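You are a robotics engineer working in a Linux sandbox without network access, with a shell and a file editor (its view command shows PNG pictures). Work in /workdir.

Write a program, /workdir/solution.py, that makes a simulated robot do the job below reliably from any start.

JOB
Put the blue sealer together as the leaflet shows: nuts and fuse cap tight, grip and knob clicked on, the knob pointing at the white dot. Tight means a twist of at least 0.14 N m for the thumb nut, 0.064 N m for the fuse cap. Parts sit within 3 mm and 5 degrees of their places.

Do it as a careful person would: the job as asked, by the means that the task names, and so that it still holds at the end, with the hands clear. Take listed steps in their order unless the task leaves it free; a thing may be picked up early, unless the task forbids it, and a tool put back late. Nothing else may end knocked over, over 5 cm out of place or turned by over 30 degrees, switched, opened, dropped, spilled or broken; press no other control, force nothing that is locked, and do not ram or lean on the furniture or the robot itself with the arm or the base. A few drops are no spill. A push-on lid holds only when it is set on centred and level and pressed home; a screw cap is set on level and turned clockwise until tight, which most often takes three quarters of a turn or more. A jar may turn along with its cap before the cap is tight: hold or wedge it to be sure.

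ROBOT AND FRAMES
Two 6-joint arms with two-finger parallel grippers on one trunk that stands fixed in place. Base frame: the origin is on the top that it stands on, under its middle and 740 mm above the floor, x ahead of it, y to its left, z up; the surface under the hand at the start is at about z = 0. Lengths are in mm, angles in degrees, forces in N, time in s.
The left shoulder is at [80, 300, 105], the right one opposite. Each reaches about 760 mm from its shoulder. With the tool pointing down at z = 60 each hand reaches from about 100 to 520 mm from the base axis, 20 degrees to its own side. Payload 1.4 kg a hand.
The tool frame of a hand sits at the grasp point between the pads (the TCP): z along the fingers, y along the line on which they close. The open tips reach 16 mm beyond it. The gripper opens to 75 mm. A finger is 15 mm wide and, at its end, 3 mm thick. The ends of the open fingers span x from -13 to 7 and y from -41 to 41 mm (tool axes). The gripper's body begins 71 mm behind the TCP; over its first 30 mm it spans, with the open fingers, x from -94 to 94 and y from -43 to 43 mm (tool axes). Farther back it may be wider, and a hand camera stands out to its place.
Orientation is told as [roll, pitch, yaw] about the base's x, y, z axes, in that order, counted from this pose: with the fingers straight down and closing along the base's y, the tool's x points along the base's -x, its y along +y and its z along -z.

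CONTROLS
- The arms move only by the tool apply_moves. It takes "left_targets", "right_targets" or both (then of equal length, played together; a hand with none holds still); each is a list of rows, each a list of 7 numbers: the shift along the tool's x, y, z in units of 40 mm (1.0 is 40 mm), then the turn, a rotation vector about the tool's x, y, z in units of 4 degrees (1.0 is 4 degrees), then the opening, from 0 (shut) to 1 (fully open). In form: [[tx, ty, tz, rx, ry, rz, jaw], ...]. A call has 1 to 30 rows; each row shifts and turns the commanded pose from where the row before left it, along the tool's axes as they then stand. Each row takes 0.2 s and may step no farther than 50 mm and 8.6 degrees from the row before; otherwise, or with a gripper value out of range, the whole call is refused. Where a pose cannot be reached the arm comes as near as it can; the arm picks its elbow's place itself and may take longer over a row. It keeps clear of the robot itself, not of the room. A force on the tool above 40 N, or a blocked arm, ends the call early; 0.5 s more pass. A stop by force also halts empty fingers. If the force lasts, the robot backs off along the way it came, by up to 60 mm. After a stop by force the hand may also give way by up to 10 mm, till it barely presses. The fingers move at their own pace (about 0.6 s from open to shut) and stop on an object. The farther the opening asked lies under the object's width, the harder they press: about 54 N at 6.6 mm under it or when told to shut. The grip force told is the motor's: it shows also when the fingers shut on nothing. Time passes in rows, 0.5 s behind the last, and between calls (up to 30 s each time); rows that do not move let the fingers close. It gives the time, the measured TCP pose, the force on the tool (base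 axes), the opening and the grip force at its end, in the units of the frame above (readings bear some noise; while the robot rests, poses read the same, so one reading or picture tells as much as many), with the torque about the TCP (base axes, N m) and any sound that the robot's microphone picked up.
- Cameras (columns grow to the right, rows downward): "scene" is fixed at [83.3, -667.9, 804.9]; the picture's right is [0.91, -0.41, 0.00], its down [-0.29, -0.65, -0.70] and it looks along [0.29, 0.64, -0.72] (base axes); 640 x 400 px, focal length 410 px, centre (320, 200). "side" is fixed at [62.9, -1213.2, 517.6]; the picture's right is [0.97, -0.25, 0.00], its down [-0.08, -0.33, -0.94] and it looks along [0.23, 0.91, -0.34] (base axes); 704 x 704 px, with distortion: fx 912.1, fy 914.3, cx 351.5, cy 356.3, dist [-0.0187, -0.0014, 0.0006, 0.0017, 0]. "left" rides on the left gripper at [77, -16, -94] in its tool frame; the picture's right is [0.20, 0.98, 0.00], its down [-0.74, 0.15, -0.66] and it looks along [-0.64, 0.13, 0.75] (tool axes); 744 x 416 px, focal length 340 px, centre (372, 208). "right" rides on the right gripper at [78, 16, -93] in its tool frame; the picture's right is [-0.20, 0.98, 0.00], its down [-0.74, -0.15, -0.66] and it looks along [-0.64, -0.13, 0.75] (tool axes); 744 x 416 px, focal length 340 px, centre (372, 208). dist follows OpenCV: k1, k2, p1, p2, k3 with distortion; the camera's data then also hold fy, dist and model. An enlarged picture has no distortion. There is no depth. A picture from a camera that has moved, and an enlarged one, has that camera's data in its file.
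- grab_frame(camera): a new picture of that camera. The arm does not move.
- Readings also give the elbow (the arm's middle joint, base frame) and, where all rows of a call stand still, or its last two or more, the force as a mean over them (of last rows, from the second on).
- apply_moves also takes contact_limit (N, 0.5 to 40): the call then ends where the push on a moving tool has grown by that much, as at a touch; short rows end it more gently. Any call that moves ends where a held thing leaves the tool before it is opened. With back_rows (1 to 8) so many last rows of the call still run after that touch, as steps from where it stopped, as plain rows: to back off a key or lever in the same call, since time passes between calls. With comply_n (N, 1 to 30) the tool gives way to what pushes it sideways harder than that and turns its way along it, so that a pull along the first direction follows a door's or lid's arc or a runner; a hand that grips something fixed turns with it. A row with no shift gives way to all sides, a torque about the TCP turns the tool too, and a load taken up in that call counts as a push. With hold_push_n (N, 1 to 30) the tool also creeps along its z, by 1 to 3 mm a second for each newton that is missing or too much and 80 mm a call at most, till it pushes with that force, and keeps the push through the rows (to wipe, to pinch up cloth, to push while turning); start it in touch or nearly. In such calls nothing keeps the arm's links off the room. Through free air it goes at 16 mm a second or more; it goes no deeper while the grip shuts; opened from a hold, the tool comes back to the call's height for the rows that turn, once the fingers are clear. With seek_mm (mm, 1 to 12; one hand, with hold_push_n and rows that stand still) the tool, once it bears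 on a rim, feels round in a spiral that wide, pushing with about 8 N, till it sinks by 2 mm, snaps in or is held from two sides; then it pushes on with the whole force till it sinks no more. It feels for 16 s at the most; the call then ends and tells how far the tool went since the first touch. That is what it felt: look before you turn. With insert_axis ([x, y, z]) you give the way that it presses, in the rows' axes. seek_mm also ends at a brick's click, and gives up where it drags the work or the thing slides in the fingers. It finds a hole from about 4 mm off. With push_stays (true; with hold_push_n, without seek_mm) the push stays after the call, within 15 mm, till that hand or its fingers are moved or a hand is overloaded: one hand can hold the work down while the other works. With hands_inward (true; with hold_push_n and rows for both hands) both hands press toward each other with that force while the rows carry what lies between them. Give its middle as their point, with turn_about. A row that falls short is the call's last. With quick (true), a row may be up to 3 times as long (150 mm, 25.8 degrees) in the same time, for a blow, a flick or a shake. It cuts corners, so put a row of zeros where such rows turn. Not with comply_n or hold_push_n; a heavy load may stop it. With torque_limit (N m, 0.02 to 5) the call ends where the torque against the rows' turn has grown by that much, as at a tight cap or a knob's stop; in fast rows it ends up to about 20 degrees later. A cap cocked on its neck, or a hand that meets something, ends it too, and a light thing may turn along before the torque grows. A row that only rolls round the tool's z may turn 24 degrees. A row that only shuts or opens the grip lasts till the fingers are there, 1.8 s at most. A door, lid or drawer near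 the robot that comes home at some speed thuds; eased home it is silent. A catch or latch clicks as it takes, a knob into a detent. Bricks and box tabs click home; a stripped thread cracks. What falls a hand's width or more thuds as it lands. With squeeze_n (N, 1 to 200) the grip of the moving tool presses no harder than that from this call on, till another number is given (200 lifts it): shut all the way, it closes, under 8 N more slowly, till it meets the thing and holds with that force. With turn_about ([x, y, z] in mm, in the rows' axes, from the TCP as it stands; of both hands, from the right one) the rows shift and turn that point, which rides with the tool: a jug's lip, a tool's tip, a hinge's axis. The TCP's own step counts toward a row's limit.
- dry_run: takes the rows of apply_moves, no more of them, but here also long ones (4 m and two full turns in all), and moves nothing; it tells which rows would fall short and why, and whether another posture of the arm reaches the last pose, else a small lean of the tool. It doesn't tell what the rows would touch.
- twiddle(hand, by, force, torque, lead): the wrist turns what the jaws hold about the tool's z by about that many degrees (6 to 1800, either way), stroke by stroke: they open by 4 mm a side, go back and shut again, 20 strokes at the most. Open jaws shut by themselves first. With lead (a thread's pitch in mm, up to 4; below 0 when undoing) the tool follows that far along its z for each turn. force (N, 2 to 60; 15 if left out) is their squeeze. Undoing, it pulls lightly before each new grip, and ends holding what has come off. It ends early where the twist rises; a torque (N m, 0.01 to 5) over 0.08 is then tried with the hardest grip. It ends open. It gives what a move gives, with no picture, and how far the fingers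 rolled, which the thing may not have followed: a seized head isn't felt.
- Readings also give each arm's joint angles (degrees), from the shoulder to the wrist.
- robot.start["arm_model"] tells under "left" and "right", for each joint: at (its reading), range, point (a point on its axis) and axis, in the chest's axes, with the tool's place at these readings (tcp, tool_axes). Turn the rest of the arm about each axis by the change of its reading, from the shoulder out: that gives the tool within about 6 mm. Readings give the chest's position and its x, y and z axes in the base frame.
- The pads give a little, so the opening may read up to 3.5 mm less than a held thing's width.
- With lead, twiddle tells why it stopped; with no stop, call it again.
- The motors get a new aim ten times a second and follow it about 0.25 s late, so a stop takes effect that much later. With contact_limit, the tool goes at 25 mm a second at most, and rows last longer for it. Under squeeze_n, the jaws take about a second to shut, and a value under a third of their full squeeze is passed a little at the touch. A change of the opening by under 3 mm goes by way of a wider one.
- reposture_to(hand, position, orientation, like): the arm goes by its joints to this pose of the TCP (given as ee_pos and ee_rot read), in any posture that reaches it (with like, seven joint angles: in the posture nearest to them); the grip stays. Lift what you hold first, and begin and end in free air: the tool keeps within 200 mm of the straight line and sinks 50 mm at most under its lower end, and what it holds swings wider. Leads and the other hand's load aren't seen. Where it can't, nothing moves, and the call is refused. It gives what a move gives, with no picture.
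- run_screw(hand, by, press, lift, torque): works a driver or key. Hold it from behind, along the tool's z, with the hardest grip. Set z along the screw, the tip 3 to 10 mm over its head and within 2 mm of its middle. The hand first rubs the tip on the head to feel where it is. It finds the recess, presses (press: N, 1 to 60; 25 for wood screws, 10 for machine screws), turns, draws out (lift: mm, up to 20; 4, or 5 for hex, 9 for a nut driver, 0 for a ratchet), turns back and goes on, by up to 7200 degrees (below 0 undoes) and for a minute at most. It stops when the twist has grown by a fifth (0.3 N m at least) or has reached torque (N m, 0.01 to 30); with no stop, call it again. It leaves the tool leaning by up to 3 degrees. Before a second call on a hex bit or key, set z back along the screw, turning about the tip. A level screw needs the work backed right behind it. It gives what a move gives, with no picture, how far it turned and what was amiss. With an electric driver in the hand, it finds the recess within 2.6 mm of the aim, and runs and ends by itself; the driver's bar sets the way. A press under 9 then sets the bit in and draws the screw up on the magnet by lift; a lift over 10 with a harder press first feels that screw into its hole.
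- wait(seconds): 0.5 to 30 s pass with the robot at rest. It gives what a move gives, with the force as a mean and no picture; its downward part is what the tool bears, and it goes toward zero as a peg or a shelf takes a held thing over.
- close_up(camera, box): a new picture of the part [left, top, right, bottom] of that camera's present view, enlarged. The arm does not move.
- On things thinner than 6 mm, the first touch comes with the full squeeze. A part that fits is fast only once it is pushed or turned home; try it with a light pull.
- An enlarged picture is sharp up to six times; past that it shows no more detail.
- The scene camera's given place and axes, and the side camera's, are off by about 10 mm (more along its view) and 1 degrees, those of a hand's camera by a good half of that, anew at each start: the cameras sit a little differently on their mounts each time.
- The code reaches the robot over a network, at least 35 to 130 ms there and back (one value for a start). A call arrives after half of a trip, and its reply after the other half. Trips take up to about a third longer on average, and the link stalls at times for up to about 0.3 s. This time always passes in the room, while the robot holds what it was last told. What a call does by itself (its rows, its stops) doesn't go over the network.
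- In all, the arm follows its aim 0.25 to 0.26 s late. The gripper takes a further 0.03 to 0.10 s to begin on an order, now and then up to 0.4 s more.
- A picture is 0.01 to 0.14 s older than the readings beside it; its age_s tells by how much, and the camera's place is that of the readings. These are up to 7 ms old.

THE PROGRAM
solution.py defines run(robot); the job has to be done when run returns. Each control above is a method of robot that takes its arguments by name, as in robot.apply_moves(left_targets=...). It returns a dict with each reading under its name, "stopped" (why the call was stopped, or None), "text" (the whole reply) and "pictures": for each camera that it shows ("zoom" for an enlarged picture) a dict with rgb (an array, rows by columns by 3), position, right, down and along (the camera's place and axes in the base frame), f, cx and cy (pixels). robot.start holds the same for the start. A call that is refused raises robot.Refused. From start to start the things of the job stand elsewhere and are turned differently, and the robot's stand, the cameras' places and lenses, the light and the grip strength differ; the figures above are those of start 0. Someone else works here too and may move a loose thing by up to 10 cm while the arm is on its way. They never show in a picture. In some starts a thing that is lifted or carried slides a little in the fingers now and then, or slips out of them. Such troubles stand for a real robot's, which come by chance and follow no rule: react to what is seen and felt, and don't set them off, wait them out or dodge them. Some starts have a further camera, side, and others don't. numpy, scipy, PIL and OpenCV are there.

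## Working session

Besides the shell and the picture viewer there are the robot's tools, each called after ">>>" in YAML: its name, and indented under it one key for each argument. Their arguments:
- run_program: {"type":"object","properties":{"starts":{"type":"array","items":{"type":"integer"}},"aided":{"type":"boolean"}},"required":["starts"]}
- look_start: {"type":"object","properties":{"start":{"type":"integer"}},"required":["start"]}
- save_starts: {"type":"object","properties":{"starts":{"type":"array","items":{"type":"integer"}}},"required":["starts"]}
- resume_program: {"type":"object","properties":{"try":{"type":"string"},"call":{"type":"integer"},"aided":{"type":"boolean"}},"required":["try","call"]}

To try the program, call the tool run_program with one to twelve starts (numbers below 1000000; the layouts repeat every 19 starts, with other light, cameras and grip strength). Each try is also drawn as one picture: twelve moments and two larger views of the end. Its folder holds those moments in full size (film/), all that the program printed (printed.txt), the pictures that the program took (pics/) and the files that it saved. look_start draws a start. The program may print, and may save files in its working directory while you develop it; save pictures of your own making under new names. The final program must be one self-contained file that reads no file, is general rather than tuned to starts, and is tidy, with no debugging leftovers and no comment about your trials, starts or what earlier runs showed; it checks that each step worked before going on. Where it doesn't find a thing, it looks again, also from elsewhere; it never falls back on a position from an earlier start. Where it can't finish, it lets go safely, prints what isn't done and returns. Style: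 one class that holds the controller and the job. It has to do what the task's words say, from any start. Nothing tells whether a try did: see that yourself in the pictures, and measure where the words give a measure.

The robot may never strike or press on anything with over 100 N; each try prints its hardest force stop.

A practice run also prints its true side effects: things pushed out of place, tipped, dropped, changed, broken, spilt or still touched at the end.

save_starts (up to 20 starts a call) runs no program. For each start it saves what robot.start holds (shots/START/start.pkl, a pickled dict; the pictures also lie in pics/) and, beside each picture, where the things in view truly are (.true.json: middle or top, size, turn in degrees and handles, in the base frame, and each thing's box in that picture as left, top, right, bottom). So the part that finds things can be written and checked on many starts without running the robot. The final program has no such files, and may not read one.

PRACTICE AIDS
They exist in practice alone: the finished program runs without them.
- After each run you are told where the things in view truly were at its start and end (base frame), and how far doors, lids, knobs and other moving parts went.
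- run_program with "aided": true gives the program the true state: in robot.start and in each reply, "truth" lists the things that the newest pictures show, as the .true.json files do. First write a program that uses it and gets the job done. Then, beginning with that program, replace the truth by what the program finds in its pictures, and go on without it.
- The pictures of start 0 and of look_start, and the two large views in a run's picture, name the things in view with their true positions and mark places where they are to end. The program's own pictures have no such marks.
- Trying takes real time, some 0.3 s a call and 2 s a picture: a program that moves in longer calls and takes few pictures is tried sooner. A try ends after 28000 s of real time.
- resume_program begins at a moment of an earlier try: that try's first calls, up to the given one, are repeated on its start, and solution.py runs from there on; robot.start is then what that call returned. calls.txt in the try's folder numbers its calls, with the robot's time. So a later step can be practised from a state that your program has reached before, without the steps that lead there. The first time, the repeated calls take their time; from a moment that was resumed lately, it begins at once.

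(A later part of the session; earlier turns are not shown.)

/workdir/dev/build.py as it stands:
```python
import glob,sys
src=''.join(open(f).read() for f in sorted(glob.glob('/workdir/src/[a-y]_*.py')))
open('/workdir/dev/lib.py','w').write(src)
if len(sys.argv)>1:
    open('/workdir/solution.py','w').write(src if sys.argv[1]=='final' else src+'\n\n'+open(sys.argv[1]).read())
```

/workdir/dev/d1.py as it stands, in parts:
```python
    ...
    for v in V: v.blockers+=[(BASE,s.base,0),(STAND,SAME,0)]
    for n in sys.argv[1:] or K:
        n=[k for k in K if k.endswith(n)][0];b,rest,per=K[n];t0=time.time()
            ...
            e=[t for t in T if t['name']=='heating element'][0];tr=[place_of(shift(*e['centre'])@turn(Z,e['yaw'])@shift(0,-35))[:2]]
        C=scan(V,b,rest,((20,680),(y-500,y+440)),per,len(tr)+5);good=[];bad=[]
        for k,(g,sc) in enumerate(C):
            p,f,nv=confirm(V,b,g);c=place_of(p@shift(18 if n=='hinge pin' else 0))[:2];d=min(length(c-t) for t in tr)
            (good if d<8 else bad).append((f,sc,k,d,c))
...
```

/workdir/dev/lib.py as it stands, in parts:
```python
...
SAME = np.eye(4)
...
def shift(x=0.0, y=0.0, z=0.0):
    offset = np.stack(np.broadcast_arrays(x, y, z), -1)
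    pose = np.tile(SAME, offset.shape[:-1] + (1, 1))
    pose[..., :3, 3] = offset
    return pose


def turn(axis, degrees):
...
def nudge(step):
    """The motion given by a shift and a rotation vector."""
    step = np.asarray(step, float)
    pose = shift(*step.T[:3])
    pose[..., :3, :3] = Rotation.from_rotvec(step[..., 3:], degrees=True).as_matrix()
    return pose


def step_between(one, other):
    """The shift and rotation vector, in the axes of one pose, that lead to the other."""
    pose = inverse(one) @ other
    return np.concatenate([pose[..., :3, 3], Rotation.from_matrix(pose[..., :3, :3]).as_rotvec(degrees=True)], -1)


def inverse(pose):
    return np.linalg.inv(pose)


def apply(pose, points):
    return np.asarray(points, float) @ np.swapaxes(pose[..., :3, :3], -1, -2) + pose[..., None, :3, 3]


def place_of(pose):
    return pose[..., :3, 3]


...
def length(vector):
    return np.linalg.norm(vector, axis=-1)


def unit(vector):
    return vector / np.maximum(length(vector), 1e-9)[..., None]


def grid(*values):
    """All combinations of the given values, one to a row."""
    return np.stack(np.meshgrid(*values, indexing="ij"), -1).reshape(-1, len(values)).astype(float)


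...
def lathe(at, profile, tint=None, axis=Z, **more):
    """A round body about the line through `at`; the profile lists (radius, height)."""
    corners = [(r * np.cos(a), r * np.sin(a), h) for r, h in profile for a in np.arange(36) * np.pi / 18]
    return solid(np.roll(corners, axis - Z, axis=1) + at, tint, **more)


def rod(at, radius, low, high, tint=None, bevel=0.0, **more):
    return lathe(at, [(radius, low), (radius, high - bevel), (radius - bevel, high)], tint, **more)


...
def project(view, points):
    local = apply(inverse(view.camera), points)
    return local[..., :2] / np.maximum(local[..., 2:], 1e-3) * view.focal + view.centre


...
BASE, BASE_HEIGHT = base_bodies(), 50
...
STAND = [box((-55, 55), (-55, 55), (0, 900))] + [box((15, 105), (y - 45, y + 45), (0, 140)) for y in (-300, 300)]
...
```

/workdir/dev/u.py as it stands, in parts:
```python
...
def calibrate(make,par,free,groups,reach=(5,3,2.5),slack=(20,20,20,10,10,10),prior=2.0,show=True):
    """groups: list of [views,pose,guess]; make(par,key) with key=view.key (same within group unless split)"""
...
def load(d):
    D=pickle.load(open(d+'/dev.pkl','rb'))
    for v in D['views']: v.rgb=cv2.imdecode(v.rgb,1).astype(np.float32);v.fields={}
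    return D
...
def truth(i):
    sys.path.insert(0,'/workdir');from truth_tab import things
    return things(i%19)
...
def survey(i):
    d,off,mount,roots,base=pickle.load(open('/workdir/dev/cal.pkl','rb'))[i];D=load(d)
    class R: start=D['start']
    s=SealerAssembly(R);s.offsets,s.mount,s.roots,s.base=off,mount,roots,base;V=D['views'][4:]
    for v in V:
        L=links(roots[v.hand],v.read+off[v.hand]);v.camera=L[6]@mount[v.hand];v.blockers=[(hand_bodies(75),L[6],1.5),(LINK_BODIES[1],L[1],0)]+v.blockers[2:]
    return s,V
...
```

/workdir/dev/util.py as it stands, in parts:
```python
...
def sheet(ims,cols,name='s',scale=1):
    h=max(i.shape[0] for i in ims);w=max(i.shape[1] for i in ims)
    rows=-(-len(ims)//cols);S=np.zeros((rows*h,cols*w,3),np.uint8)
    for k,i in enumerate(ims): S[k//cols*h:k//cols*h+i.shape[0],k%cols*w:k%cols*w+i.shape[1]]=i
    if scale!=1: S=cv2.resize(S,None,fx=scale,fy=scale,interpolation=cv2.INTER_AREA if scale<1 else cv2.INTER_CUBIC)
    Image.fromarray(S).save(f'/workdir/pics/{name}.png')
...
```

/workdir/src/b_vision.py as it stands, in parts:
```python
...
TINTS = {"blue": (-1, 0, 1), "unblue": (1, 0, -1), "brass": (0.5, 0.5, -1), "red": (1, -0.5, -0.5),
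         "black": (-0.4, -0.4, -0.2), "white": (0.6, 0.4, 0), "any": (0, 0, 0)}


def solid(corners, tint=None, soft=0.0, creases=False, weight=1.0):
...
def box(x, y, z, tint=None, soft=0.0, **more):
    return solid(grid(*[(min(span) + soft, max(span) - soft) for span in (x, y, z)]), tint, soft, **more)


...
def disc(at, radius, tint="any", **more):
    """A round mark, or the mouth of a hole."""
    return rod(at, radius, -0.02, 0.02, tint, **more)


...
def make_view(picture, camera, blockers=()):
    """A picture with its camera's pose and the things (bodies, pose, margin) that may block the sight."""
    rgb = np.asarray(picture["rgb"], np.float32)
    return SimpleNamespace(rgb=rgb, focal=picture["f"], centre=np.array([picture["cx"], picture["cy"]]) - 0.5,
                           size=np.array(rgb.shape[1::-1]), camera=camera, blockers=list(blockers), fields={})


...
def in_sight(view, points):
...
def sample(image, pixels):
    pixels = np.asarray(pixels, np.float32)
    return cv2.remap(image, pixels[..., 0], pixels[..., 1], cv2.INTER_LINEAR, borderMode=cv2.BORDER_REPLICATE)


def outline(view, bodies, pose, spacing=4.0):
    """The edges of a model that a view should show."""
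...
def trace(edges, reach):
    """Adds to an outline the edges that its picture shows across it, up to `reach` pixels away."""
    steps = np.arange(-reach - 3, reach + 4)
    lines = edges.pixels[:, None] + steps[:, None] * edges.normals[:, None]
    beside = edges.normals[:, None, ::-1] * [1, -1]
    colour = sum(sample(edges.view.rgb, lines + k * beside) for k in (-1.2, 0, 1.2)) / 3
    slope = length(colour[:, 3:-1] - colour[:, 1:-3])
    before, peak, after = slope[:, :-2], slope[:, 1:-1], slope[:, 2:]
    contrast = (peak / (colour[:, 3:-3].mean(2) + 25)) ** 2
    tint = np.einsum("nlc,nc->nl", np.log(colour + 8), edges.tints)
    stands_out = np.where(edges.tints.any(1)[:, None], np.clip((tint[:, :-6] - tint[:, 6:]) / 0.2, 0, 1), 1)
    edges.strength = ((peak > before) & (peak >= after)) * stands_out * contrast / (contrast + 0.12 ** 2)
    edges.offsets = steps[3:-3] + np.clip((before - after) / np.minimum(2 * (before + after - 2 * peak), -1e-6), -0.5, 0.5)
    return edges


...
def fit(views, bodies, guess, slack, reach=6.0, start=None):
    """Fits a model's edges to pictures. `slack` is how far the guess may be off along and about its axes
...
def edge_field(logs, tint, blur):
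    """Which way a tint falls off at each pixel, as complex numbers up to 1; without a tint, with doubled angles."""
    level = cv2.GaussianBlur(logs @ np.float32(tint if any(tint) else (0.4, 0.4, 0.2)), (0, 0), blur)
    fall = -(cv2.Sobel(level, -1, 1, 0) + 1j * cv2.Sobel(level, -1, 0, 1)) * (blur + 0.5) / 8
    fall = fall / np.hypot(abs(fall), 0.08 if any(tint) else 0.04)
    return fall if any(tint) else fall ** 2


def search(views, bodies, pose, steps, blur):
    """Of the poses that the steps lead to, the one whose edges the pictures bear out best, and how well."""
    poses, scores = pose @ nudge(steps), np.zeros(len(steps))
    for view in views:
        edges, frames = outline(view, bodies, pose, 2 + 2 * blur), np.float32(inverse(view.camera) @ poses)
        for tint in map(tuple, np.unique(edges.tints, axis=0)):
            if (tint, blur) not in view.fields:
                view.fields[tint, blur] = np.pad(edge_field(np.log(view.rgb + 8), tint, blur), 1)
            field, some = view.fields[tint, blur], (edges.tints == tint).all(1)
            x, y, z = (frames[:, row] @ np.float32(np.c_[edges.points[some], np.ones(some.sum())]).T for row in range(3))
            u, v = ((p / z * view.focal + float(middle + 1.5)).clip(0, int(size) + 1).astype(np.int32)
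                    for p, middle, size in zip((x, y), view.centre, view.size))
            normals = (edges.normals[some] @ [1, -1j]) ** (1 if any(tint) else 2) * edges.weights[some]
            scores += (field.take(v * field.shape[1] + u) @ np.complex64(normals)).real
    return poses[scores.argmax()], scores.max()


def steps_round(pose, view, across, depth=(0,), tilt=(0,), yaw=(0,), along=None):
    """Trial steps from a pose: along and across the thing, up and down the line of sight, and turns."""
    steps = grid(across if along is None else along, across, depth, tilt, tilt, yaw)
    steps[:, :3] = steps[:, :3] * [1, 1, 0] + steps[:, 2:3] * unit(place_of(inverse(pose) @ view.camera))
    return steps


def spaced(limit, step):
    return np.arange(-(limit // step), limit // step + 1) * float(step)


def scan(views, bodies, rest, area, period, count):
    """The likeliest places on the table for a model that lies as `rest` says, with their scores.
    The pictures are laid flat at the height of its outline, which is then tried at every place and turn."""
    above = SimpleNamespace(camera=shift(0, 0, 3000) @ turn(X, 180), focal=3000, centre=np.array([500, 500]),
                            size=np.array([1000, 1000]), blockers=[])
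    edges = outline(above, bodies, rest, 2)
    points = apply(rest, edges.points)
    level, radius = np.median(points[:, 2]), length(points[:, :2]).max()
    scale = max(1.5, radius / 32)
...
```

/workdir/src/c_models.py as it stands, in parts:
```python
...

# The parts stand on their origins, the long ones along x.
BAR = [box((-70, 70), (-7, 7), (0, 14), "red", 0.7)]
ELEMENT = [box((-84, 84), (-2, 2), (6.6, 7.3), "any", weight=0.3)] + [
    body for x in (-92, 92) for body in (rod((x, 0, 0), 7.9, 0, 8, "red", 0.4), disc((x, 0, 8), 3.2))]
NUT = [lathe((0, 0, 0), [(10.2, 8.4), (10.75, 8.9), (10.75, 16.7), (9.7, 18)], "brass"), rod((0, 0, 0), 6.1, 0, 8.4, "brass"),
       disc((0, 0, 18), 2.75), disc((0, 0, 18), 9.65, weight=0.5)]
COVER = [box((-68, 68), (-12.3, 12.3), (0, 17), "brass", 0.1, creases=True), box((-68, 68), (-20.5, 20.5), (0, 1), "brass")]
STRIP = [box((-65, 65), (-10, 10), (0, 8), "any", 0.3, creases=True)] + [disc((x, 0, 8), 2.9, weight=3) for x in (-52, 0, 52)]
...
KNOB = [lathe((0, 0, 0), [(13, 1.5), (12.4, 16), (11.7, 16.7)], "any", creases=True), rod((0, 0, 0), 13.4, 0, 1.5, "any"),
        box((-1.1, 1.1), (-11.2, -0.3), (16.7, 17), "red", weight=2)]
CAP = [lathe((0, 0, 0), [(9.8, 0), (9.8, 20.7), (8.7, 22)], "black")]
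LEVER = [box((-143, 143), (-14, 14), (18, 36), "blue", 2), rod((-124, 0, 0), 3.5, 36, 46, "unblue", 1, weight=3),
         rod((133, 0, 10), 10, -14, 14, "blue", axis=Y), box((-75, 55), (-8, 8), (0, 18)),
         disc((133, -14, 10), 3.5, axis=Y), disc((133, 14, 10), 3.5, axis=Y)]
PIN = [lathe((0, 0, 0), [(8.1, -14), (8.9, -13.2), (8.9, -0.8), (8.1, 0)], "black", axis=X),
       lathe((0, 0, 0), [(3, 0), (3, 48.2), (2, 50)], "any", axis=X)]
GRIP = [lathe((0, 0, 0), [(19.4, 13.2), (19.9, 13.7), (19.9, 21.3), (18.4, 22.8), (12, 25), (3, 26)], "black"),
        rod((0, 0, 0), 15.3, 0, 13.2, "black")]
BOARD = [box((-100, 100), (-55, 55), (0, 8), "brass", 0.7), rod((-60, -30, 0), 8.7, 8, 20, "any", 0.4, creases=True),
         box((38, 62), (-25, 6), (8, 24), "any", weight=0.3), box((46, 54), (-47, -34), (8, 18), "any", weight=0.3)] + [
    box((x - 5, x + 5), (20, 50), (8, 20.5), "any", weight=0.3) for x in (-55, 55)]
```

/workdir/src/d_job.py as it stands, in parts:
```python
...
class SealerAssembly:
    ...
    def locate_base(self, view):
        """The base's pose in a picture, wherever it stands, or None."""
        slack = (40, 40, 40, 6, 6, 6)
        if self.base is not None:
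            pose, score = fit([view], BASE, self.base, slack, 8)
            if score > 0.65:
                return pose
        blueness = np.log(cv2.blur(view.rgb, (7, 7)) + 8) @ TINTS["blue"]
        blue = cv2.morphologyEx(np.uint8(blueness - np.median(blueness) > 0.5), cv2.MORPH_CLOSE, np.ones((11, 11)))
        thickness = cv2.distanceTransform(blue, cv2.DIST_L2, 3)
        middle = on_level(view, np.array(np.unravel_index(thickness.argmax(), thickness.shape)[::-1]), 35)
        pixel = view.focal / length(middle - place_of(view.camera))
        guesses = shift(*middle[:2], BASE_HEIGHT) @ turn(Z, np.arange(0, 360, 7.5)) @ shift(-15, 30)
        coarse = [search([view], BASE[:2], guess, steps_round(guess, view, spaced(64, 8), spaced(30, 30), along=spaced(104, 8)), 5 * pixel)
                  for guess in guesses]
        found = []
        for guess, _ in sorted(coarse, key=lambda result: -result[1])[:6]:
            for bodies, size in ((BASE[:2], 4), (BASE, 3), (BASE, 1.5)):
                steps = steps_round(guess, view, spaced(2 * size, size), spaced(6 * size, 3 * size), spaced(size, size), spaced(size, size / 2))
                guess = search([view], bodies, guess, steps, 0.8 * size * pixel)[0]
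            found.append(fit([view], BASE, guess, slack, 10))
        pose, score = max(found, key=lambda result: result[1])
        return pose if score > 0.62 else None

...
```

View /workdir/pics/s.png

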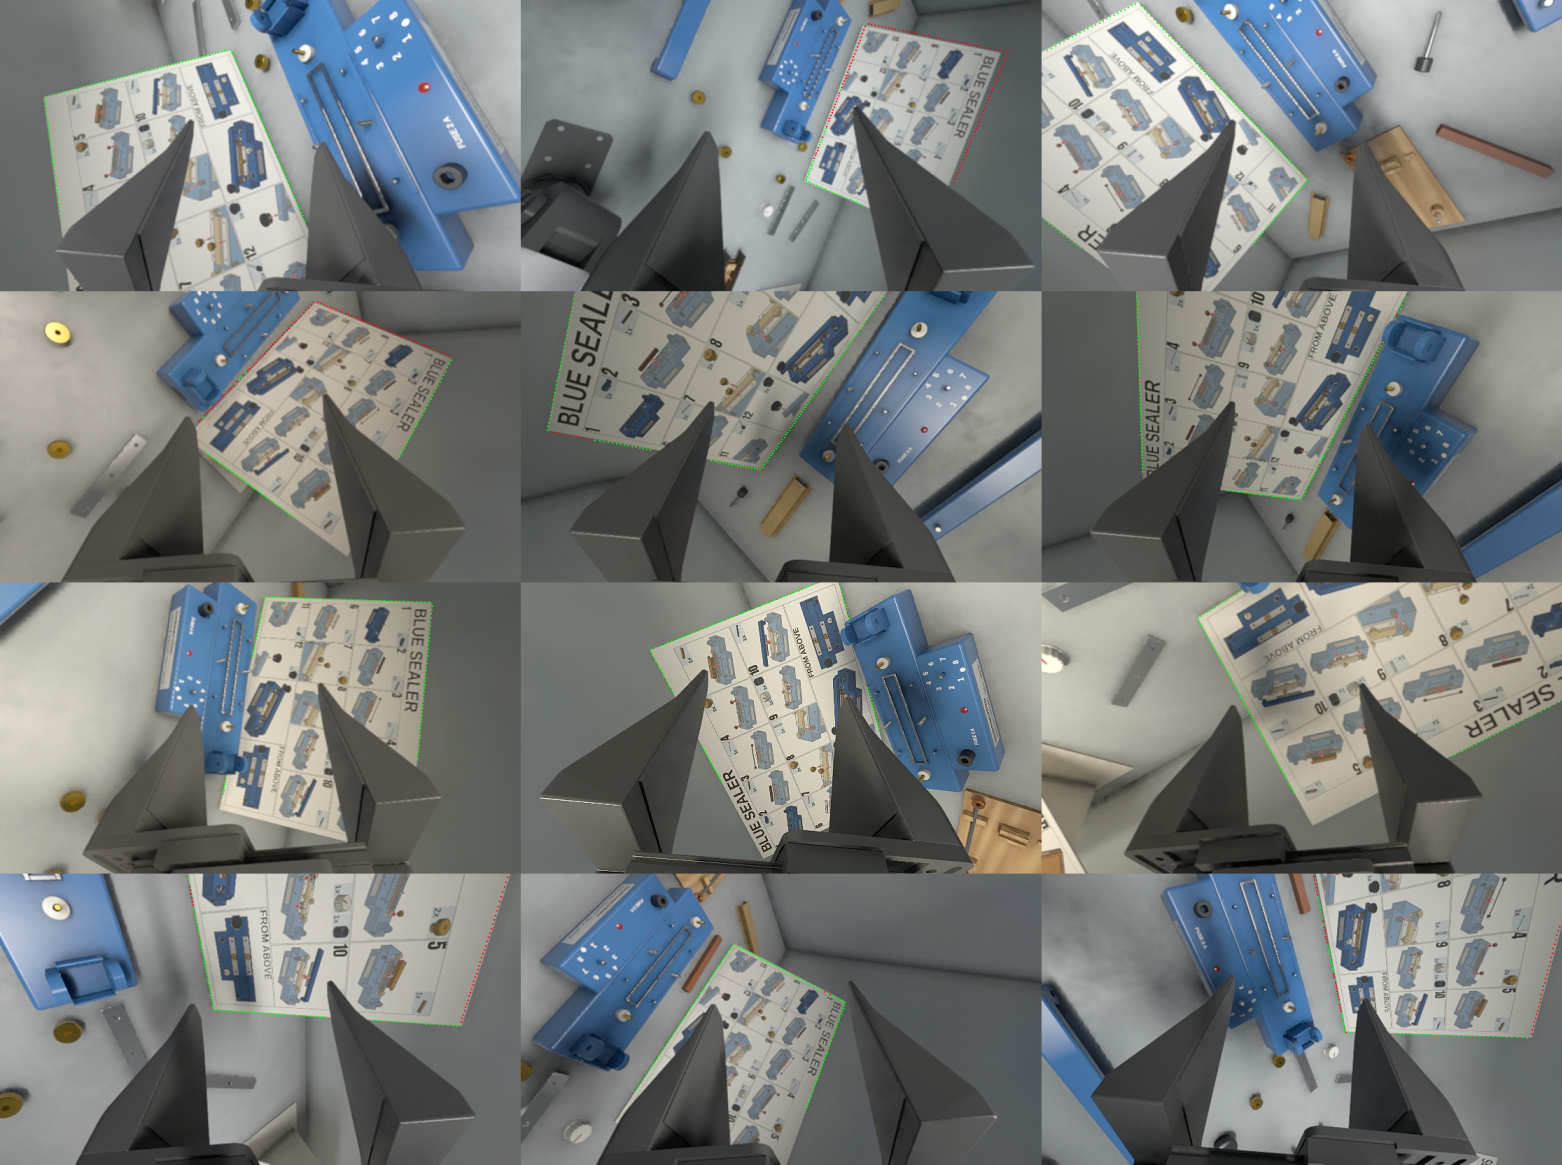

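```bash
cd /workdir/dev && export OMP_NUM_THREADS=1 && python - <<'E'
p='../src/b_vision.py';s=open(p).read()
a=s.index("def scan(")
s=s[:a]+'''def flattened(views, area, level, scale):
    """The pictures laid flat at a level (logarithms of their colours), each with its share in every cell."""
    xs, ys = (np.arange(*span, scale) for span in area)
    coarse = grid(ys[2::5], xs[2::5], [level])[:, [1, 0, 2]]
    cells = np.array([(scale, 0, xs[0]), (0, scale, ys[0]), (0, 0, level), (0, 0, 1)])
    flats, worths = [], []
    for view in views:
        sight = place_of(view.camera) - coarse
        worth = (in_sight(view, coarse) * unit(sight)[:, 2].clip(0) ** 3 * (300 / length(sight)) ** 2).reshape(len(ys[2::5]), -1)
        if worth.any():
            lens = np.array([(view.focal, 0, view.centre[0], 0), (0, view.focal, view.centre[1], 0), (0, 0, 1, 0)])
            flats.append(cv2.warpPerspective(np.log(view.rgb + 8), lens @ inverse(view.camera) @ cells, (len(xs), len(ys)),
                                             flags=cv2.WARP_INVERSE_MAP | cv2.INTER_LINEAR, borderMode=cv2.BORDER_REPLICATE))
            worths.append(cv2.resize(cv2.erode(np.float32(worth), np.ones((2, 2))), (len(xs), len(ys))))
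    total = sum(worths) + 0.01
    return [(flat, worth / total) for flat, worth in zip(flats, worths)]


def scan(views, bodies, rest, area, period, count):
    """The likeliest places on the table for a model that lies as `rest` says, with their scores.
    The pictures are laid flat at the height of its outline, which is then tried at every place and turn."""
    above = SimpleNamespace(camera=shift(0, 0, 3000) @ turn(X, 180), focal=3000, centre=np.array([500, 500]),
                            size=np.array([1000, 1000]), blockers=[])
    edges = outline(above, bodies, rest, 2)
    points = apply(rest, edges.points)
    level, radius = np.median(points[:, 2]), length(points[:, :2]).max()
    scale = max(1.5, radius / 32)
    near = abs(points[:, 2] - level) < 12
    spots, normals = points[near, :2] @ [1, 1j] / scale, edges.normals[near] @ [1, -1j]
    tints, weights = edges.tints[near], edges.weights[near] / edges.weights[near].sum()
    flats = flattened(views, area, level, scale)
    if not flats:
        return []
    size, half = flats[0][1].shape, int(radius / scale) + 2
    shape = [fft.next_fast_len(side + half) for side in size]
    spectra = {tuple(tint): fft.fft2(sum(edge_field(logs, tint, 0.9) * share for logs, share in flats), shape)
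               for tint in np.unique(tints, axis=0)}
    best, yaws = np.zeros(size), np.zeros(size)
    for yaw in np.arange(0, period, np.degrees(2 * scale / radius)):
        spin, product = np.exp(1j * np.radians(yaw)), 0
        for tint, spectrum in spectra.items():
            some = (tints == tint).all(1)
            at, stamp = (spots[some] * spin).round(), np.zeros(shape, np.complex64)
            np.add.at(stamp, (at.imag.astype(int), at.real.astype(int)), weights[some] * (normals[some] * spin) ** (1 if any(tint) else 2))
            product = product + spectrum * fft.fft2(stamp).conj()
        score = fft.ifft2(product).real[:size[0], :size[1]]
        best, yaws = np.maximum(best, score), np.where(score > best, yaw, yaws)
    peaks = np.argwhere((best == cv2.dilate(best, np.ones((half // 2 + 5,) * 2))) & (best > 0.1))
    peaks = sorted(map(tuple, peaks), key=lambda peak: -best[peak])[:count]
    return [(shift(area[0][0] + column * scale, area[1][0] + row * scale) @ turn(Z, yaws[row, column]) @ rest, best[row, column])
            for row, column in peaks]
'''
s=s.replace('''    fall = -(cv2.Sobel(level, -1, 1, 0) + 1j * cv2.Sobel(level, -1, 0, 1)) * (blur + 0.5) / 8
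    fall = fall / np.hypot(abs(fall), 0.08 if any(tint) else 0.04)
''','''    right, down = (cv2.Sobel(level, -1, k, 1 - k, scale=-(blur + 0.5) / 8) for k in (1, 0))
    size = np.sqrt(right ** 2 + down ** 2 + (0.08 if any(tint) else 0.04) ** 2)
    fall = cv2.merge([right / size, down / size]).view(np.complex64)[..., 0]
''')
open(p,'w').write(s)
p='../src/c_models.py';s=open(p).read()
s=s.replace("\n# The parts stand","LEAFLET = [box((0, 1), (-210, 210), (6, 307), \"white\"), box((2, 160), (-208, 208), (0, 305))]\n\n# The parts stand")
open(p,'w').write(s)
s=open('d1.py').read()
s=s.replace("    for n in sys.argv","""    t0=time.time();sheet_=LEAFLET[:1];res=[]
    for dy in (-100,0,100):
        g=shift(s.base[0,3]+110,y+dy)
        st=np.array([step_between(g@turn(Y,30),shift(a,b)@g@turn(Z,c)@turn(Y,30)) for a,b,c in grid(spaced(96,12),spaced(60,12),spaced(9,3))])
        res.append(search(V[::2],sheet_,g@turn(Y,30),st,6))
    g=max(res,key=lambda r:r[1])[0];L,sc=fit(V,sheet_,g,(9,9,3,.2,.2,3),14);print(i,place_of(L),round(sc,2),round(time.time()-t0,1),end='; ')
    for v in V: v.blockers+=[(LEAFLET,L,3)]
    for n in sys.argv""").replace("d=min(length(c-t) for t in tr)","d=min([length(c-t) for t in tr]+[99])").replace("len(tr)+5","len(tr)+9")
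open('d1.py','w').write(s)
E
python build.py; time (python d1.py bar element nut cover strip > /tmp/o1 & python d1.py fuse knob cap pin grip > /tmp/o2; wait); cat /tmp/o1; tail -n 5 /tmp/o2 | sed 's/.*; //'
```

```text
0 [498.2   24.45   0.83] 0.79 1.8; 1 [495.86 116.06   0.84] 0.74 1.4; 2 [486.64   2.21  -0.49] 0.76 1.5; 3 [513.91 343.68   0.53] 0.75 1.3; 4 [502.64  49.88   0.06] 0.83 1.2; 6 [516.37  47.47  -0.09] 0.82 1.2; 7 [503.31  29.87  -0.33] 0.82 1.3; 9 [521.25 345.62  -0.3 ] 0.71 1.5; 11 [499.16 318.69   1.58] 0.61 1.3; 13 [520.6  126.89   1.24] 0.72 1.8; 14 [513.58  85.59  -0.56] 0.86 1.7; 18 [506.97  36.52  -0.47] 0.77 1.6; insulating bar 0:97(80)|49(39) 1:98(89)|58(75) 2:95(91)|65(65) 3:92(81)|77(54) 4:99(84)|66(76) 6:96(81)|67(58) 7:95(74)|65(61) 9:97(62)|49(49) 11:94(89)|54(59) 13:97(78)|59(64) 14:97(67)|63(76) 18:85(74)|72(70)
heating element 0:85(50)|51(48) 1:91(46)|59(39) 2:89(40)|50(46) 3:86(48)|52(41) 4:92(46)|55(48) 6:82(43)|62(37) 7:69(50)|52(41) 9:89(49)|50(41) 11:78(49)|53(46) 13:94(52)|48(36) 14:92(50)|61(39) 18:93(55)|54(36)
thumb nut 0:91(79)/92(78)/84(76)/67(50)|62(52) 1:89(64)/66(59)/65(48)/55(34)|62(54) 2:86(75)/84(68)/91(66)/74(57)|57(35) 3:91(77)/89(74)/59(62)/88(60)|64(35) 4:92(79)/82(77)/76(67)!|58(54) 6:87(84)/94(80)/80(60)/74(57)|66(45) 7:86(70)/93(70)/91(70)/72(53)|67(64) 9:90(71)/90(70)/85(70)/78(65)|61(46) 11:87(82)/88(77)/83(74)/80(64)|59(52) 13:93(89)/84(86)/89(80)/91(79)|61(50) 14:83(84)/90(82)/91(78)/82(77)|64(46) 18:90(73)/87(67)/89(62)!|62(52)
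strip cover 0:79(52)|47(47) 1:59(44)|45(41) 2:90(42)|37(49) 3:84(50)|43(47) 4:89(43)|42(46) 6:!|72(34) 7:!|41(53) 9:83(38)|52(34) 11:72(50)|62(36) 13:!|47(57) 14:87(45)|46(50) 18:!|35(38)
clamp strip 0:85(48)/87(42)|68(30) 1:94(61)/85(50)|72(39) 2:71(59)/84(58)|63(35) 3:63(46)/87(44)|75(41) 4:92(50)/91(47)|64(28) 6:91(66)/87(47)|81(37) 7:89(54)/89(53)|74(37) 9:90(48)/89(47)|70(39) 11:87(52)/82(47)|57(40) 13:85(56)/91(54)|62(34) 14:92(57)/90(53)|69(30) 18:95(74)/93(66)|73(54)
fuse 0:!|43(64) 1:!|40(66) 2:!|29(80) 3:45(62)|44(60) 4:47(60)|46(60) 6:!|54(68) 7:!|54(67) 9:!|34(58) 11:!|32(53) 13:!|30(66) 14:!|52(70) 18:|41(66)
timer knob 0:65(67)|54(50) 1:67(55)/70(47)|62(65) 2:82(67)|65(68) 3:65(62)|53(80) 4:63(82)|58(73) 6:69(62)|57(48) 7:!|59(62) 9:!|51(70) 11:61(61)|56(81) 13:!|53(79) 14:!|65(51) 18:71(82)|60(46)
fuse cap 0:!|64(70) 1:!|54(55) 2:!|66(58) 3:82(67)|68(83) 4:!|57(78) 6:83(63)|54(69) 7:92(76)|55(64) 9:88(71)|53(70) 11:!|68(68) 13:68(61)|73(80) 14:!|72(75) 18:!|44(55)
hinge pin 0:90(65)|74(61) 1:95(70)|79(68) 2:!|70(64) 3:!|71(62) 4:!|68(60) 6:!|68(63) 7:86(66)|68(62) 9:!|68(68) 11:77(60)|63(62) 13:!|65(69) 14:!|58(65) 18:!|66(63)
palm grip 0:84(73)|46(49) 1:92(48)|60(47) 2:85(64)|48(39) 3:80(66)|49(45) 4:!|70(48) 6:86(67)|57(52) 7:88(76)|45(48) 9:97(77)|51(44) 11:!|43(38) 13:94(92)|51(55) 14:97(84)|59(50) 18:90(71)|41(45)
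real	2m59.014s
user	4m46.028s
sys	0m42.371s
```

```bash
cd /workdir/dev && export OMP_NUM_THREADS=1 && cat > a.py <<'E'
from u import *
rows={n:[] for n in ('fuse cap','hinge pin','timer knob','palm grip','fuse')}
for i in (0,1,2,3,4,6,7,9,11,13,14,18):
    s,V=survey(i);T=truth(i)
    for v in V: v.blockers+=[(BASE,s.base,0),(STAND,SAME,0)]
    for n in rows:
        t=[t for t in T if t['name']==n];c=np.array([t[0]['centre']]) if t else np.zeros((1,3))
        w=np.array([in_sight(v,c)[0]*unit(place_of(v.camera)-c[0])[2]/length(place_of(v.camera)-c[0]) for v in V]);ims=[]
        for k in np.argsort(-w)[:2]:
            p=project(V[k],c)[0];im=cv2.getRectSubPix(V[k].rgb,(66,56),tuple(map(float,p)))*(w[k]>0)
            ims.append(cv2.resize((255*(im/255)**.7).astype(np.uint8),None,fx=2,fy=2,interpolation=cv2.INTER_CUBIC))
        rows[n].append(np.vstack(ims))
sheet(sum(rows.values(),[]),12,'s')
E
python a.py
```

```text
(no output)
```

View /workdir/pics/s.png

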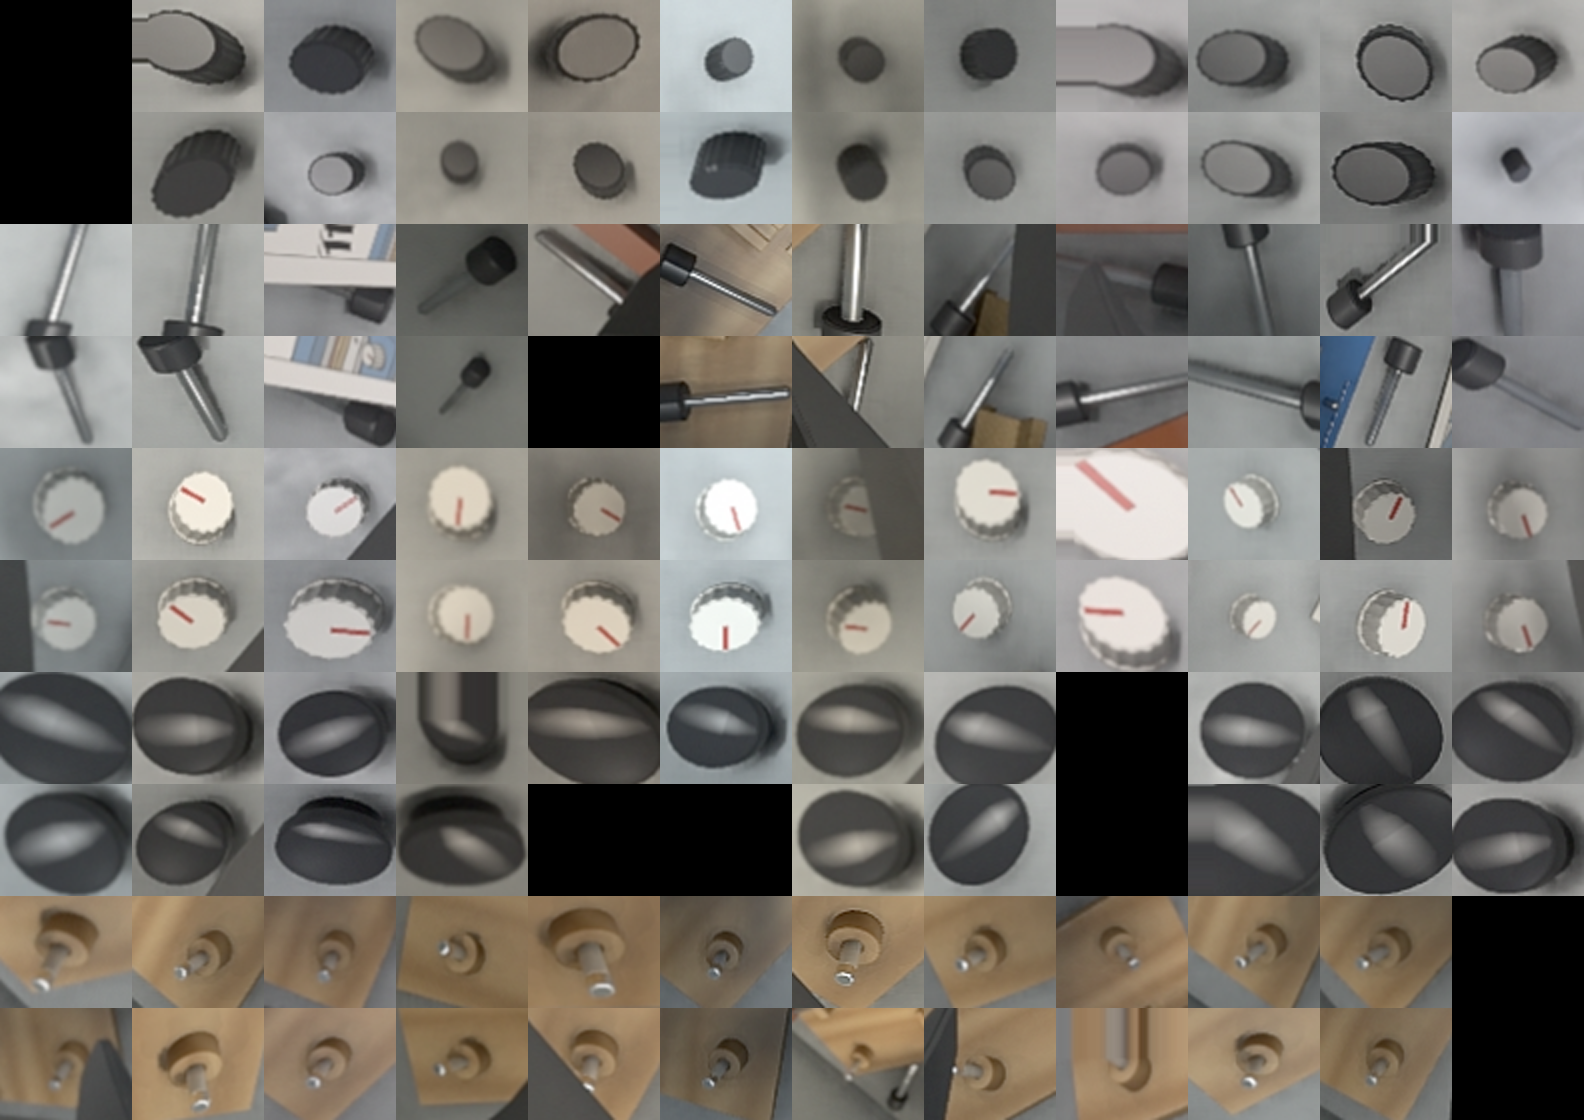

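```bash
cd /workdir/dev && export OMP_NUM_THREADS=1 && python - <<'E'
p='../src/b_vision.py';s=open(p).read()
a=s.index("def search(");b=s.index("def steps_round")
s=s[:a]+'''def search(views, bodies, pose, steps, blur):
    """Of the poses that the steps lead to, the one whose edges the pictures bear out best, and how well (up to 1)."""
    poses, scores, total = pose @ nudge(steps), np.zeros(len(steps)), 0
    for view in views:
        edges, frames = outline(view, bodies, pose, 1.5 + 2 * blur), np.float32(inverse(view.camera) @ poses)
        if not len(edges.points):
            continue
        total += edges.weights.sum()
        x, y, z = (frames[:, row] @ np.float32(np.c_[edges.points, np.ones(len(edges.points))]).T for row in range(3))
        u, v = ((p / z * view.focal + float(middle + 1.5)).clip(0, int(size) + 1).astype(np.int32)
                for p, middle, size in zip((x, y), view.centre, view.size))
        left, top = (max(0, p.min() - 3 - int(3 * blur)) for p in (u, v))
        logs = LOGS[view.rgb[top:v.max() + 3 + int(3 * blur), left:u.max() + 3 + int(3 * blur)]]
        cells = (v - top) * (logs.shape[1] + 2) + u - left
        for tint in np.unique(edges.tints, axis=0):
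            some = (edges.tints == tint).all(1)
            normals = (edges.normals[some] @ [1, -1j]) ** (1 if any(tint) else 2) * edges.weights[some]
            scores += (np.pad(edge_field(logs, tint, blur), 1).take(cells[:, some]) @ np.complex64(normals)).real
    return poses[scores.argmax()], scores.max() / max(total, 12)


'''+s[b:]
s=s.replace('''"any": (0, 0, 0)}
''','''"any": (0, 0, 0)}
LOGS = np.log(np.arange(256, dtype=np.float32) + 8)
''')
s=s.replace('np.asarray(picture["rgb"], np.float32)','np.asarray(picture["rgb"], np.uint8)').replace(", blockers=list(blockers), fields={})",", blockers=list(blockers))")
s=s.replace("return cv2.remap(image,","return cv2.remap(np.float32(image),").replace("np.log(view.rgb + 8)","LOGS[view.rgb]")
s=s.replace("colour = sum(sample(edges.view.rgb, lines + k * beside) for k in (-1.2, 0, 1.2)) / 3","colour = sum(np.split(sample(edges.view.rgb, np.vstack([lines + k * beside for k in (-1.2, 0, 1.2)])), 3)) / 3")
s+='''

def corners_of(bodies, inward=0.0):
    return np.vstack([body.middle + (body.half - inward).clip(0) * grid([-1, 1], [-1, 1], [-1, 1]) for body in bodies])


def best_views(views, bodies, pose, count):
    """The views that show most of a model, from near and from above."""
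    points = apply(pose, corners_of(bodies[:3], 3))
    points = np.vstack([points, (points + points.mean(0)) / 2])
    sights = np.array([place_of(view.camera) - points.mean(0) for view in views])
    worth = np.array([in_sight(view, points).mean() ** 3 * view.focal for view in views]) * unit(sights)[:, 2] / length(sights).clip(200)
    return [views[i] for i in np.argsort(-worth)[:count] if worth[i] > max(0.1, 0.3 * worth.max())]


def likeness(views, bodies, pose):
    """How well each of the pictures shows a model at a pose, on average."""
    scores = []
    for view in views:
        pixel = view.focal / length(place_of(view.camera) - place_of(pose))
        own = fit([view], bodies, pose, (1.2, 1.2, 1.2, 0.3, 0.3, 0.5), max(3, 1.5 * pixel))[0]
        scores.append(search([view], bodies, own, np.zeros((1, 6)), max(0.7, 0.3 * pixel))[1])
    return np.mean(scores) if scores else 0.0
'''
open(p,'w').write(s)
p='../src/d_job.py';s=open(p).read()
s=s.replace("np.log(cv2.blur(view.rgb, (7, 7)) + 8)","LOGS[cv2.blur(view.rgb, (7, 7))]");open(p,'w').write(s)
s=open('u.py').read().replace("cv2.imdecode(v.rgb,1).astype(np.float32);v.fields={}","cv2.imdecode(v.rgb,1)");open('u.py','w').write(s)
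p='../src/c_models.py';s=open(p).read()
s=s.replace('(8.7, 22)], "black")]','(8.7, 22)], "black"), disc((0, 0, 22), 9, weight=0.5)]')
open(p,'w').write(s)
E
cat > d1.py <<'E'
from u import *
K={'board':(BOARD,SAME,360),'pressure arm':(LEVER,SAME,360),'insulating bar':(BAR,SAME,180),'heating element':(ELEMENT,shift(z=14),180),'palm grip':(GRIP,SAME,1),'thumb nut':(NUT,SAME,1),'strip cover':(COVER,SAME,180),'clamp strip':(STRIP,SAME,180),
'timer knob':(KNOB,SAME,360),'hinge pin':(PIN,shift(z=8.9)@turn(Y,7)@shift(7),360),'fuse cap':(CAP,SAME,1)}
def leaflet(s,V):
    res=[];y=s.base[1,3]
    for dy in (-100,0,100):
        g=shift(s.base[0,3]+110,y+dy)
        st=np.array([step_between(g@turn(Y,30),shift(a,b)@g@turn(Z,c)@turn(Y,30)) for a,b,c in grid(spaced(96,12),spaced(60,12),spaced(9,3))])
        res.append(search(V[::2],LEAFLET[:1],g@turn(Y,30),st,6))
    g=max(res,key=lambda r:r[1])[0];return fit(V,LEAFLET[:1],g,(9,9,3,.2,.2,3),14)[0]
if __name__=='__main__':
  R={n:[] for n in K};TT={n:0 for n in K}
  for i in map(int,sys.argv[1:]):
    s,V=survey(i);y=s.base[1,3];T=truth(i);L=leaflet(s,V)
    for v in V: v.blockers+=[(BASE[:2],s.base,2),(STAND,SAME,0),(LEAFLET,L,1)]
    for n in K:
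        b,rest,per=K[n];t0=time.time()
        tr=[np.array(t['centre'][:2]) for t in T if t['name']==n]
        if n=='board':
            e=[t for t in T if t['name']=='heating element'][0];tr=[place_of(shift(*e['centre'])@turn(Z,e['yaw'])@shift(0,-35))[:2]]
        C=scan(V,b,rest,((20,680),(y-500,y+440)),per,len(tr)+(20 if n not in('board','pressure arm','heating element') else 4));good=[];bad=[];F=[]
        rad=length(corners_of(b)[:,:2]).max()
        for k,(g,sc) in enumerate(C):
            vs=best_views(V,b,g,3)
            if not vs: continue
            st=grid(spaced(7.5,1.5),spaced(7.5,1.5),[0],[0],[0],[0] if per==1 else spaced(200/rad,100/rad))
            p,f=search(vs,b,g,st,1.3);F.append((f,k,sc,p,vs))
        F.sort(key=lambda x:-x[0])
        for f0,k,sc,p,vs in F[:len(tr)+4]:
            p=fit(vs,b,p,(3,3,.7,.3,.3,4),3)[0];f=likeness(vs,b,p)
            c=place_of(p@shift(18 if n=='hinge pin' else 0))[:2];d=min([length(c-t) for t in tr]+[99])
            (good if d<8 else bad).append((f,f0,k,d,c,p))
        w=max(bad,key=lambda x:x[0]) if bad else (0,0,0,0,np.zeros(2))
        R[n].append(f"{i}:"+'/'.join(f'{f*100:.0f}'+(f'#{k}' if k>5 else '') for f,sc,k,d,c,p in good)+'!'*(len(tr)-len(good))+f"|{w[0]*100:.0f}"+(f"@{w[4][0]:.0f},{w[4][1]-y:.0f}" if w[0]>min([g[0] for g in good]+[1])-.1 else ''))
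        TT[n]+=time.time()-t0
        if n!='board':
          for g in good[:len(tr)]:
            for v in V: v.blockers+=[(b[:2],g[5],3)]
  for n in R: print(n,round(TT[n]/len(R[n]),1),' '.join(R[n]))
E
python build.py; time (python d1.py 0 1 2 3 4 6 > /tmp/o1 & python d1.py 7 9 11 13 14 18 > /tmp/o2; wait); paste -d' ' /tmp/o1 <(sed 's/^[a-z ]*[0-9.]* //' /tmp/o2)
```

```text
board 1.2 0:60|40 1:72|29 2:65|27 3:69|25 4:70|35 6:63|36 7:54|38 9:!|66 11:69|30 13:44|30 14:68|33 18:67|32
pressure arm 0.9 0:58|15 1:91|20 2:70|20 3:72|21 4:59|33 6:55|21 7:78|14 9:60|31 11:80|25 13:66|27 14:83|18 18:75|30
insulating bar 1.5 0:80|60 1:91|40 2:89|56 3:82|57 4:77|59 6:83|53 7:87|52 9:85|41 11:88|38 13:82|42 14:82|45 18:68|56
heating element 1.1 0:74|53 1:79|45 2:68|36 3:62|51 4:73|65@301,354 6:65|34 7:70|58 9:!|36 11:54|58@410,369 13:74|54 14:78|44 18:74|46
palm grip 1.5 0:72|42 1:71/55|55@78,217 2:65|44 3:58|53@84,-101 4:71|40 6:66|52 7:82|52 9:94|46 11:!|42 13:84|47 14:84|46 18:77|40
thumb nut 2.0 0:88/87/82/60|33 1:88/61/55/46#6|37@344,360 2:89/77/82/70|32 3:87/86/85/55|41 4:83/84/67/48#7|34 6:90/87/73/74|44 7:85/83/82/63|52 9:92/75/85/67|44 11:89/88/85/76|40 13:89/88/89/83|42 14:90/90/90/88|38 18:86/90/56!|44
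strip cover 1.9 0:62|35 1:76|38 2:83|25 3:58|36 4:80|36 6:!|48 7:!|48 9:72|27 11:58|57@497,-27 13:!|32 14:65|29 18:38|24
clamp strip 2.2 0:56/56|41 1:84/63|47 2:66/65|34 3:61/45|43@504,-39 4:66/69|43 6:62/70|85@179,-64 7:78/59|45 9:55/54|37 11:71/68|45 13:66/69|39 14:73/69|57 18:79/77|61
timer knob 2.2 0:37|38@233,-419 1:40/35#7|41@229,-241 2:56|46 3:43|55@187,-320 4:44|47@252,-234 6:47|50@423,-303 7:!|48 9:21#14|45@133,-287 11:45|46@270,-393 13:43#7|47@95,-312 14:44#14|42@212,-355 18:33|45@321,-298
hinge pin 3.0 0:82|74@131,39 1:73|65@310,-473 2:!|66 3:83#19|64 4:!|62 6:!|52 7:80|70@190,-88 9:!|67 11:62|49 13:76#9|71@156,-72 14:!|76 18:!|64
fuse cap 2.3 0:53|45@323,-444 1:91|70 2:86#8|52 3:89|54 4:83|34 6:90|50 7:90|66 9:87|44 11:88|76 13:92#7/91|58 14:90#13|48 18:88|55
real	2m27.790s
user	4m12.537s
sys	0m21.305s
```

```bash
cd /workdir/dev && export OMP_NUM_THREADS=1 && cat > a.py <<'E'
from u import *
from d1 import leaflet
def knob(p,k=None): return [disc((0,0,p['h']),p['rt'],'white'),lathe((0,0,0),[(p['r'],p['z1']),(p['r2'],p['h']-p['b']),(p['rt'],p['h'])],'any'),rod((0,0,0),p['rs'],0,p['z1'],'any'),box((-p['w'],p['w']),(-p['c'],-p['a']),(p['h'],p['h']+.2),'red')]
def nut(p,k=None): return [lathe((0,0,0),[(p['r']-.5,p['z1']),(p['r'],p['z1']+.5),(p['r'],p['h']-p['b']),(p['rt'],p['h'])],'brass'),rod((0,0,0),p['rc'],0,p['z1'],'brass'),disc((0,0,p['h']),p['rh']),disc((0,0,p['h']),p['rt'])]
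def cap(p,k=None): return [lathe((0,0,0),[(p['r'],0),(p['r'],p['h']-p['b']),(p['rt'],p['h'])],'black'),disc((0,0,p['h']),p['rt'])]
def grip(p,k=None): return [lathe((0,0,0),[(p['r']-.5,p['z1']),(p['r'],p['z1']+.5),(p['r'],p['z2']),(p['r']-1.5,p['z2']+1.5),(12,p['z3']),(3,26)],'black'),rod((0,0,0),p['rc'],0,p['z1'],'black')]
def arm(p,k=None): return [box((-143,143),(-p['w'],p['w']),(p['z0'],p['z1']),'blue',p['s']),rod((p['px'],0,0),p['pr'],p['z1'],p['ph'],'unblue',1),rod((p['lx'],0,p['lz']),p['lr'],-p['lw'],p['lw'],'blue',axis=1),disc((p['lx'],-p['lw'],p['lz']),p['hr'],axis=1),disc((p['lx'],p['lw'],p['lz']),p['hr'],axis=1),box((p['q0'],p['q1']),(-p['qw'],p['qw']),(0,p['qh']),'red'),box((p['q0'],p['q1']),(-p['qw'],p['qw']),(p['qh'],p['z0']))]
def board(p,k=None): return [box((-100,100),(-55,55),(0,8),'brass',.7),rod((p['fx'],p['fy'],0),8.7,8,p['fh'],'any',.4,creases=True),rod((p['fx'],p['fy'],0),2.95,8,40,'blue',.4)]+[box((x-p['bw'],x+p['bw']),(p['b0'],p['b1']),(8,p['bh']),'any',creases=True) for x in (-p['bx'],p['bx'])]+[box((p['cx']+k*p['ci'],p['cx']+k*p['co']),(p['c0'],p['c1']),(8,p['ch']),'any',creases=True) for k in (-1,1)]+[box((p['cx']-4,p['cx']+4),(p['d0'],p['d1']),(8,p['dh']),'any',creases=True)]
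S={'timer knob':(knob,dict(h=16.5,rt=11.5,r=13,r2=12.3,b=.7,z1=1.5,rs=13.4,w=1.1,c=11,a=.3)),'thumb nut':(nut,dict(r=10.75,z1=8.4,h=18,b=1.3,rt=9.7,rc=6.1,rh=2.75)),'fuse cap':(cap,dict(r=9.8,h=22,b=1.3,rt=8.7)),
'palm grip':(grip,dict(r=19.9,z1=13.2,z2=21.3,z3=25,rc=15.3)),'pressure arm':(arm,dict(w=14,z0=18,z1=36,s=2,px=-124,pr=3.5,ph=46,lx=133,lz=10,lr=10,lw=14,hr=3.5,q0=-75,q1=55,qw=8,qh=4)),
'heating element':(board,dict(fx=-62,fy=-28,fh=20,bx=55,bw=5,b0=20,b1=50,bh=20.5,cx=50,ci=5,co=11,c0=-22,c1=8,ch=20,d0=-45,d1=-33,dh=16))}
G={n:[] for n in S}
for i in (0,1,2,3,4,6,7,9,13,14,18):
    s,V=survey(i);T=truth(i)
    for v in V: v.blockers+=[(BASE[:2],s.base,2),(STAND,SAME,0)]
    for t in T:
        if t['name'] in S:
            mk,par=S[t['name']];g=shift(*t['centre'][:2])@turn(Z,t['yaw'])@shift(0,-35*(mk is board));vs=best_views(V,mk(par),g,4)
            if len(vs)<2: continue
            g=search(vs,mk(par),g,grid(spaced(6,1),spaced(6,1),[0],[0],[0],[0]),1.3)[0];g,f=fit(vs,mk(par),g,(3,3,.3,.2,.2,3),3)
            if f>.5: G[t['name']].append([vs,g,g])
for n,(mk,par) in S.items():
    print(n,len(G[n]));calibrate(mk,par,list(par),G[n],(4,4,3,3,2.5,2.5),slack=(3,3,.3,.1,.1,2),prior=1.5)
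E
time python a.py | grep -v scores | grep -v '^ 0'
```

```text
timer knob 10
h=14.97(0.25) rt=12.95(0.08) r=12.91(0.19) r2=12.30(1.50) b=0.70(1.50) z1=0.63(0.45) rs=12.86(0.16) w=1.20(0.19) c=12.40(0.44) a=0.28(0.22)
thumb nut 41
r=10.59(0.06) z1=6.67(0.21) h=16.46(0.09) b=1.56(0.34) rt=10.52(0.03) rc=6.62(0.28) rh=2.45(0.08)
fuse cap 10
r=9.83(0.09) h=20.69(0.27) b=1.71(0.53) rt=9.19(0.08)
palm grip 9
r=19.60(0.09) z1=10.61(0.41) z2=20.88(0.33) z3=25.59(0.55) rc=15.70(0.24)
pressure arm 8
w=13.84(0.05) z0=20.00(0.37) z1=36.00(0.21) s=2.93(0.26) px=-122.48(0.30) pr=2.89(0.19) ph=45.05(0.50) lx=131.94(0.26) lz=10.30(0.40) lr=10.10(0.34) lw=13.96(0.16) hr=3.47(0.48) q0=-74.85(1.46) q1=54.84(0.92) qw=9.40(0.45) qh=4.37(1.32)
heating element 11
fx=-59.97(0.19) fy=-30.03(0.11) fh=20.30(0.42) bx=55.48(0.07) bw=4.73(0.06) b0=20.47(0.10) b1=49.89(0.14) bh=19.09(0.15) cx=49.81(0.07) ci=4.13(0.07) co=10.27(0.07) c0=-22.91(0.13) c1=7.78(0.12) ch=20.09(0.13) d0=-45.55(0.18) d1=-33.75(0.20) dh=13.36(0.28)
real	1m16.815s
user	0m40.322s
sys	0m27.525s
```

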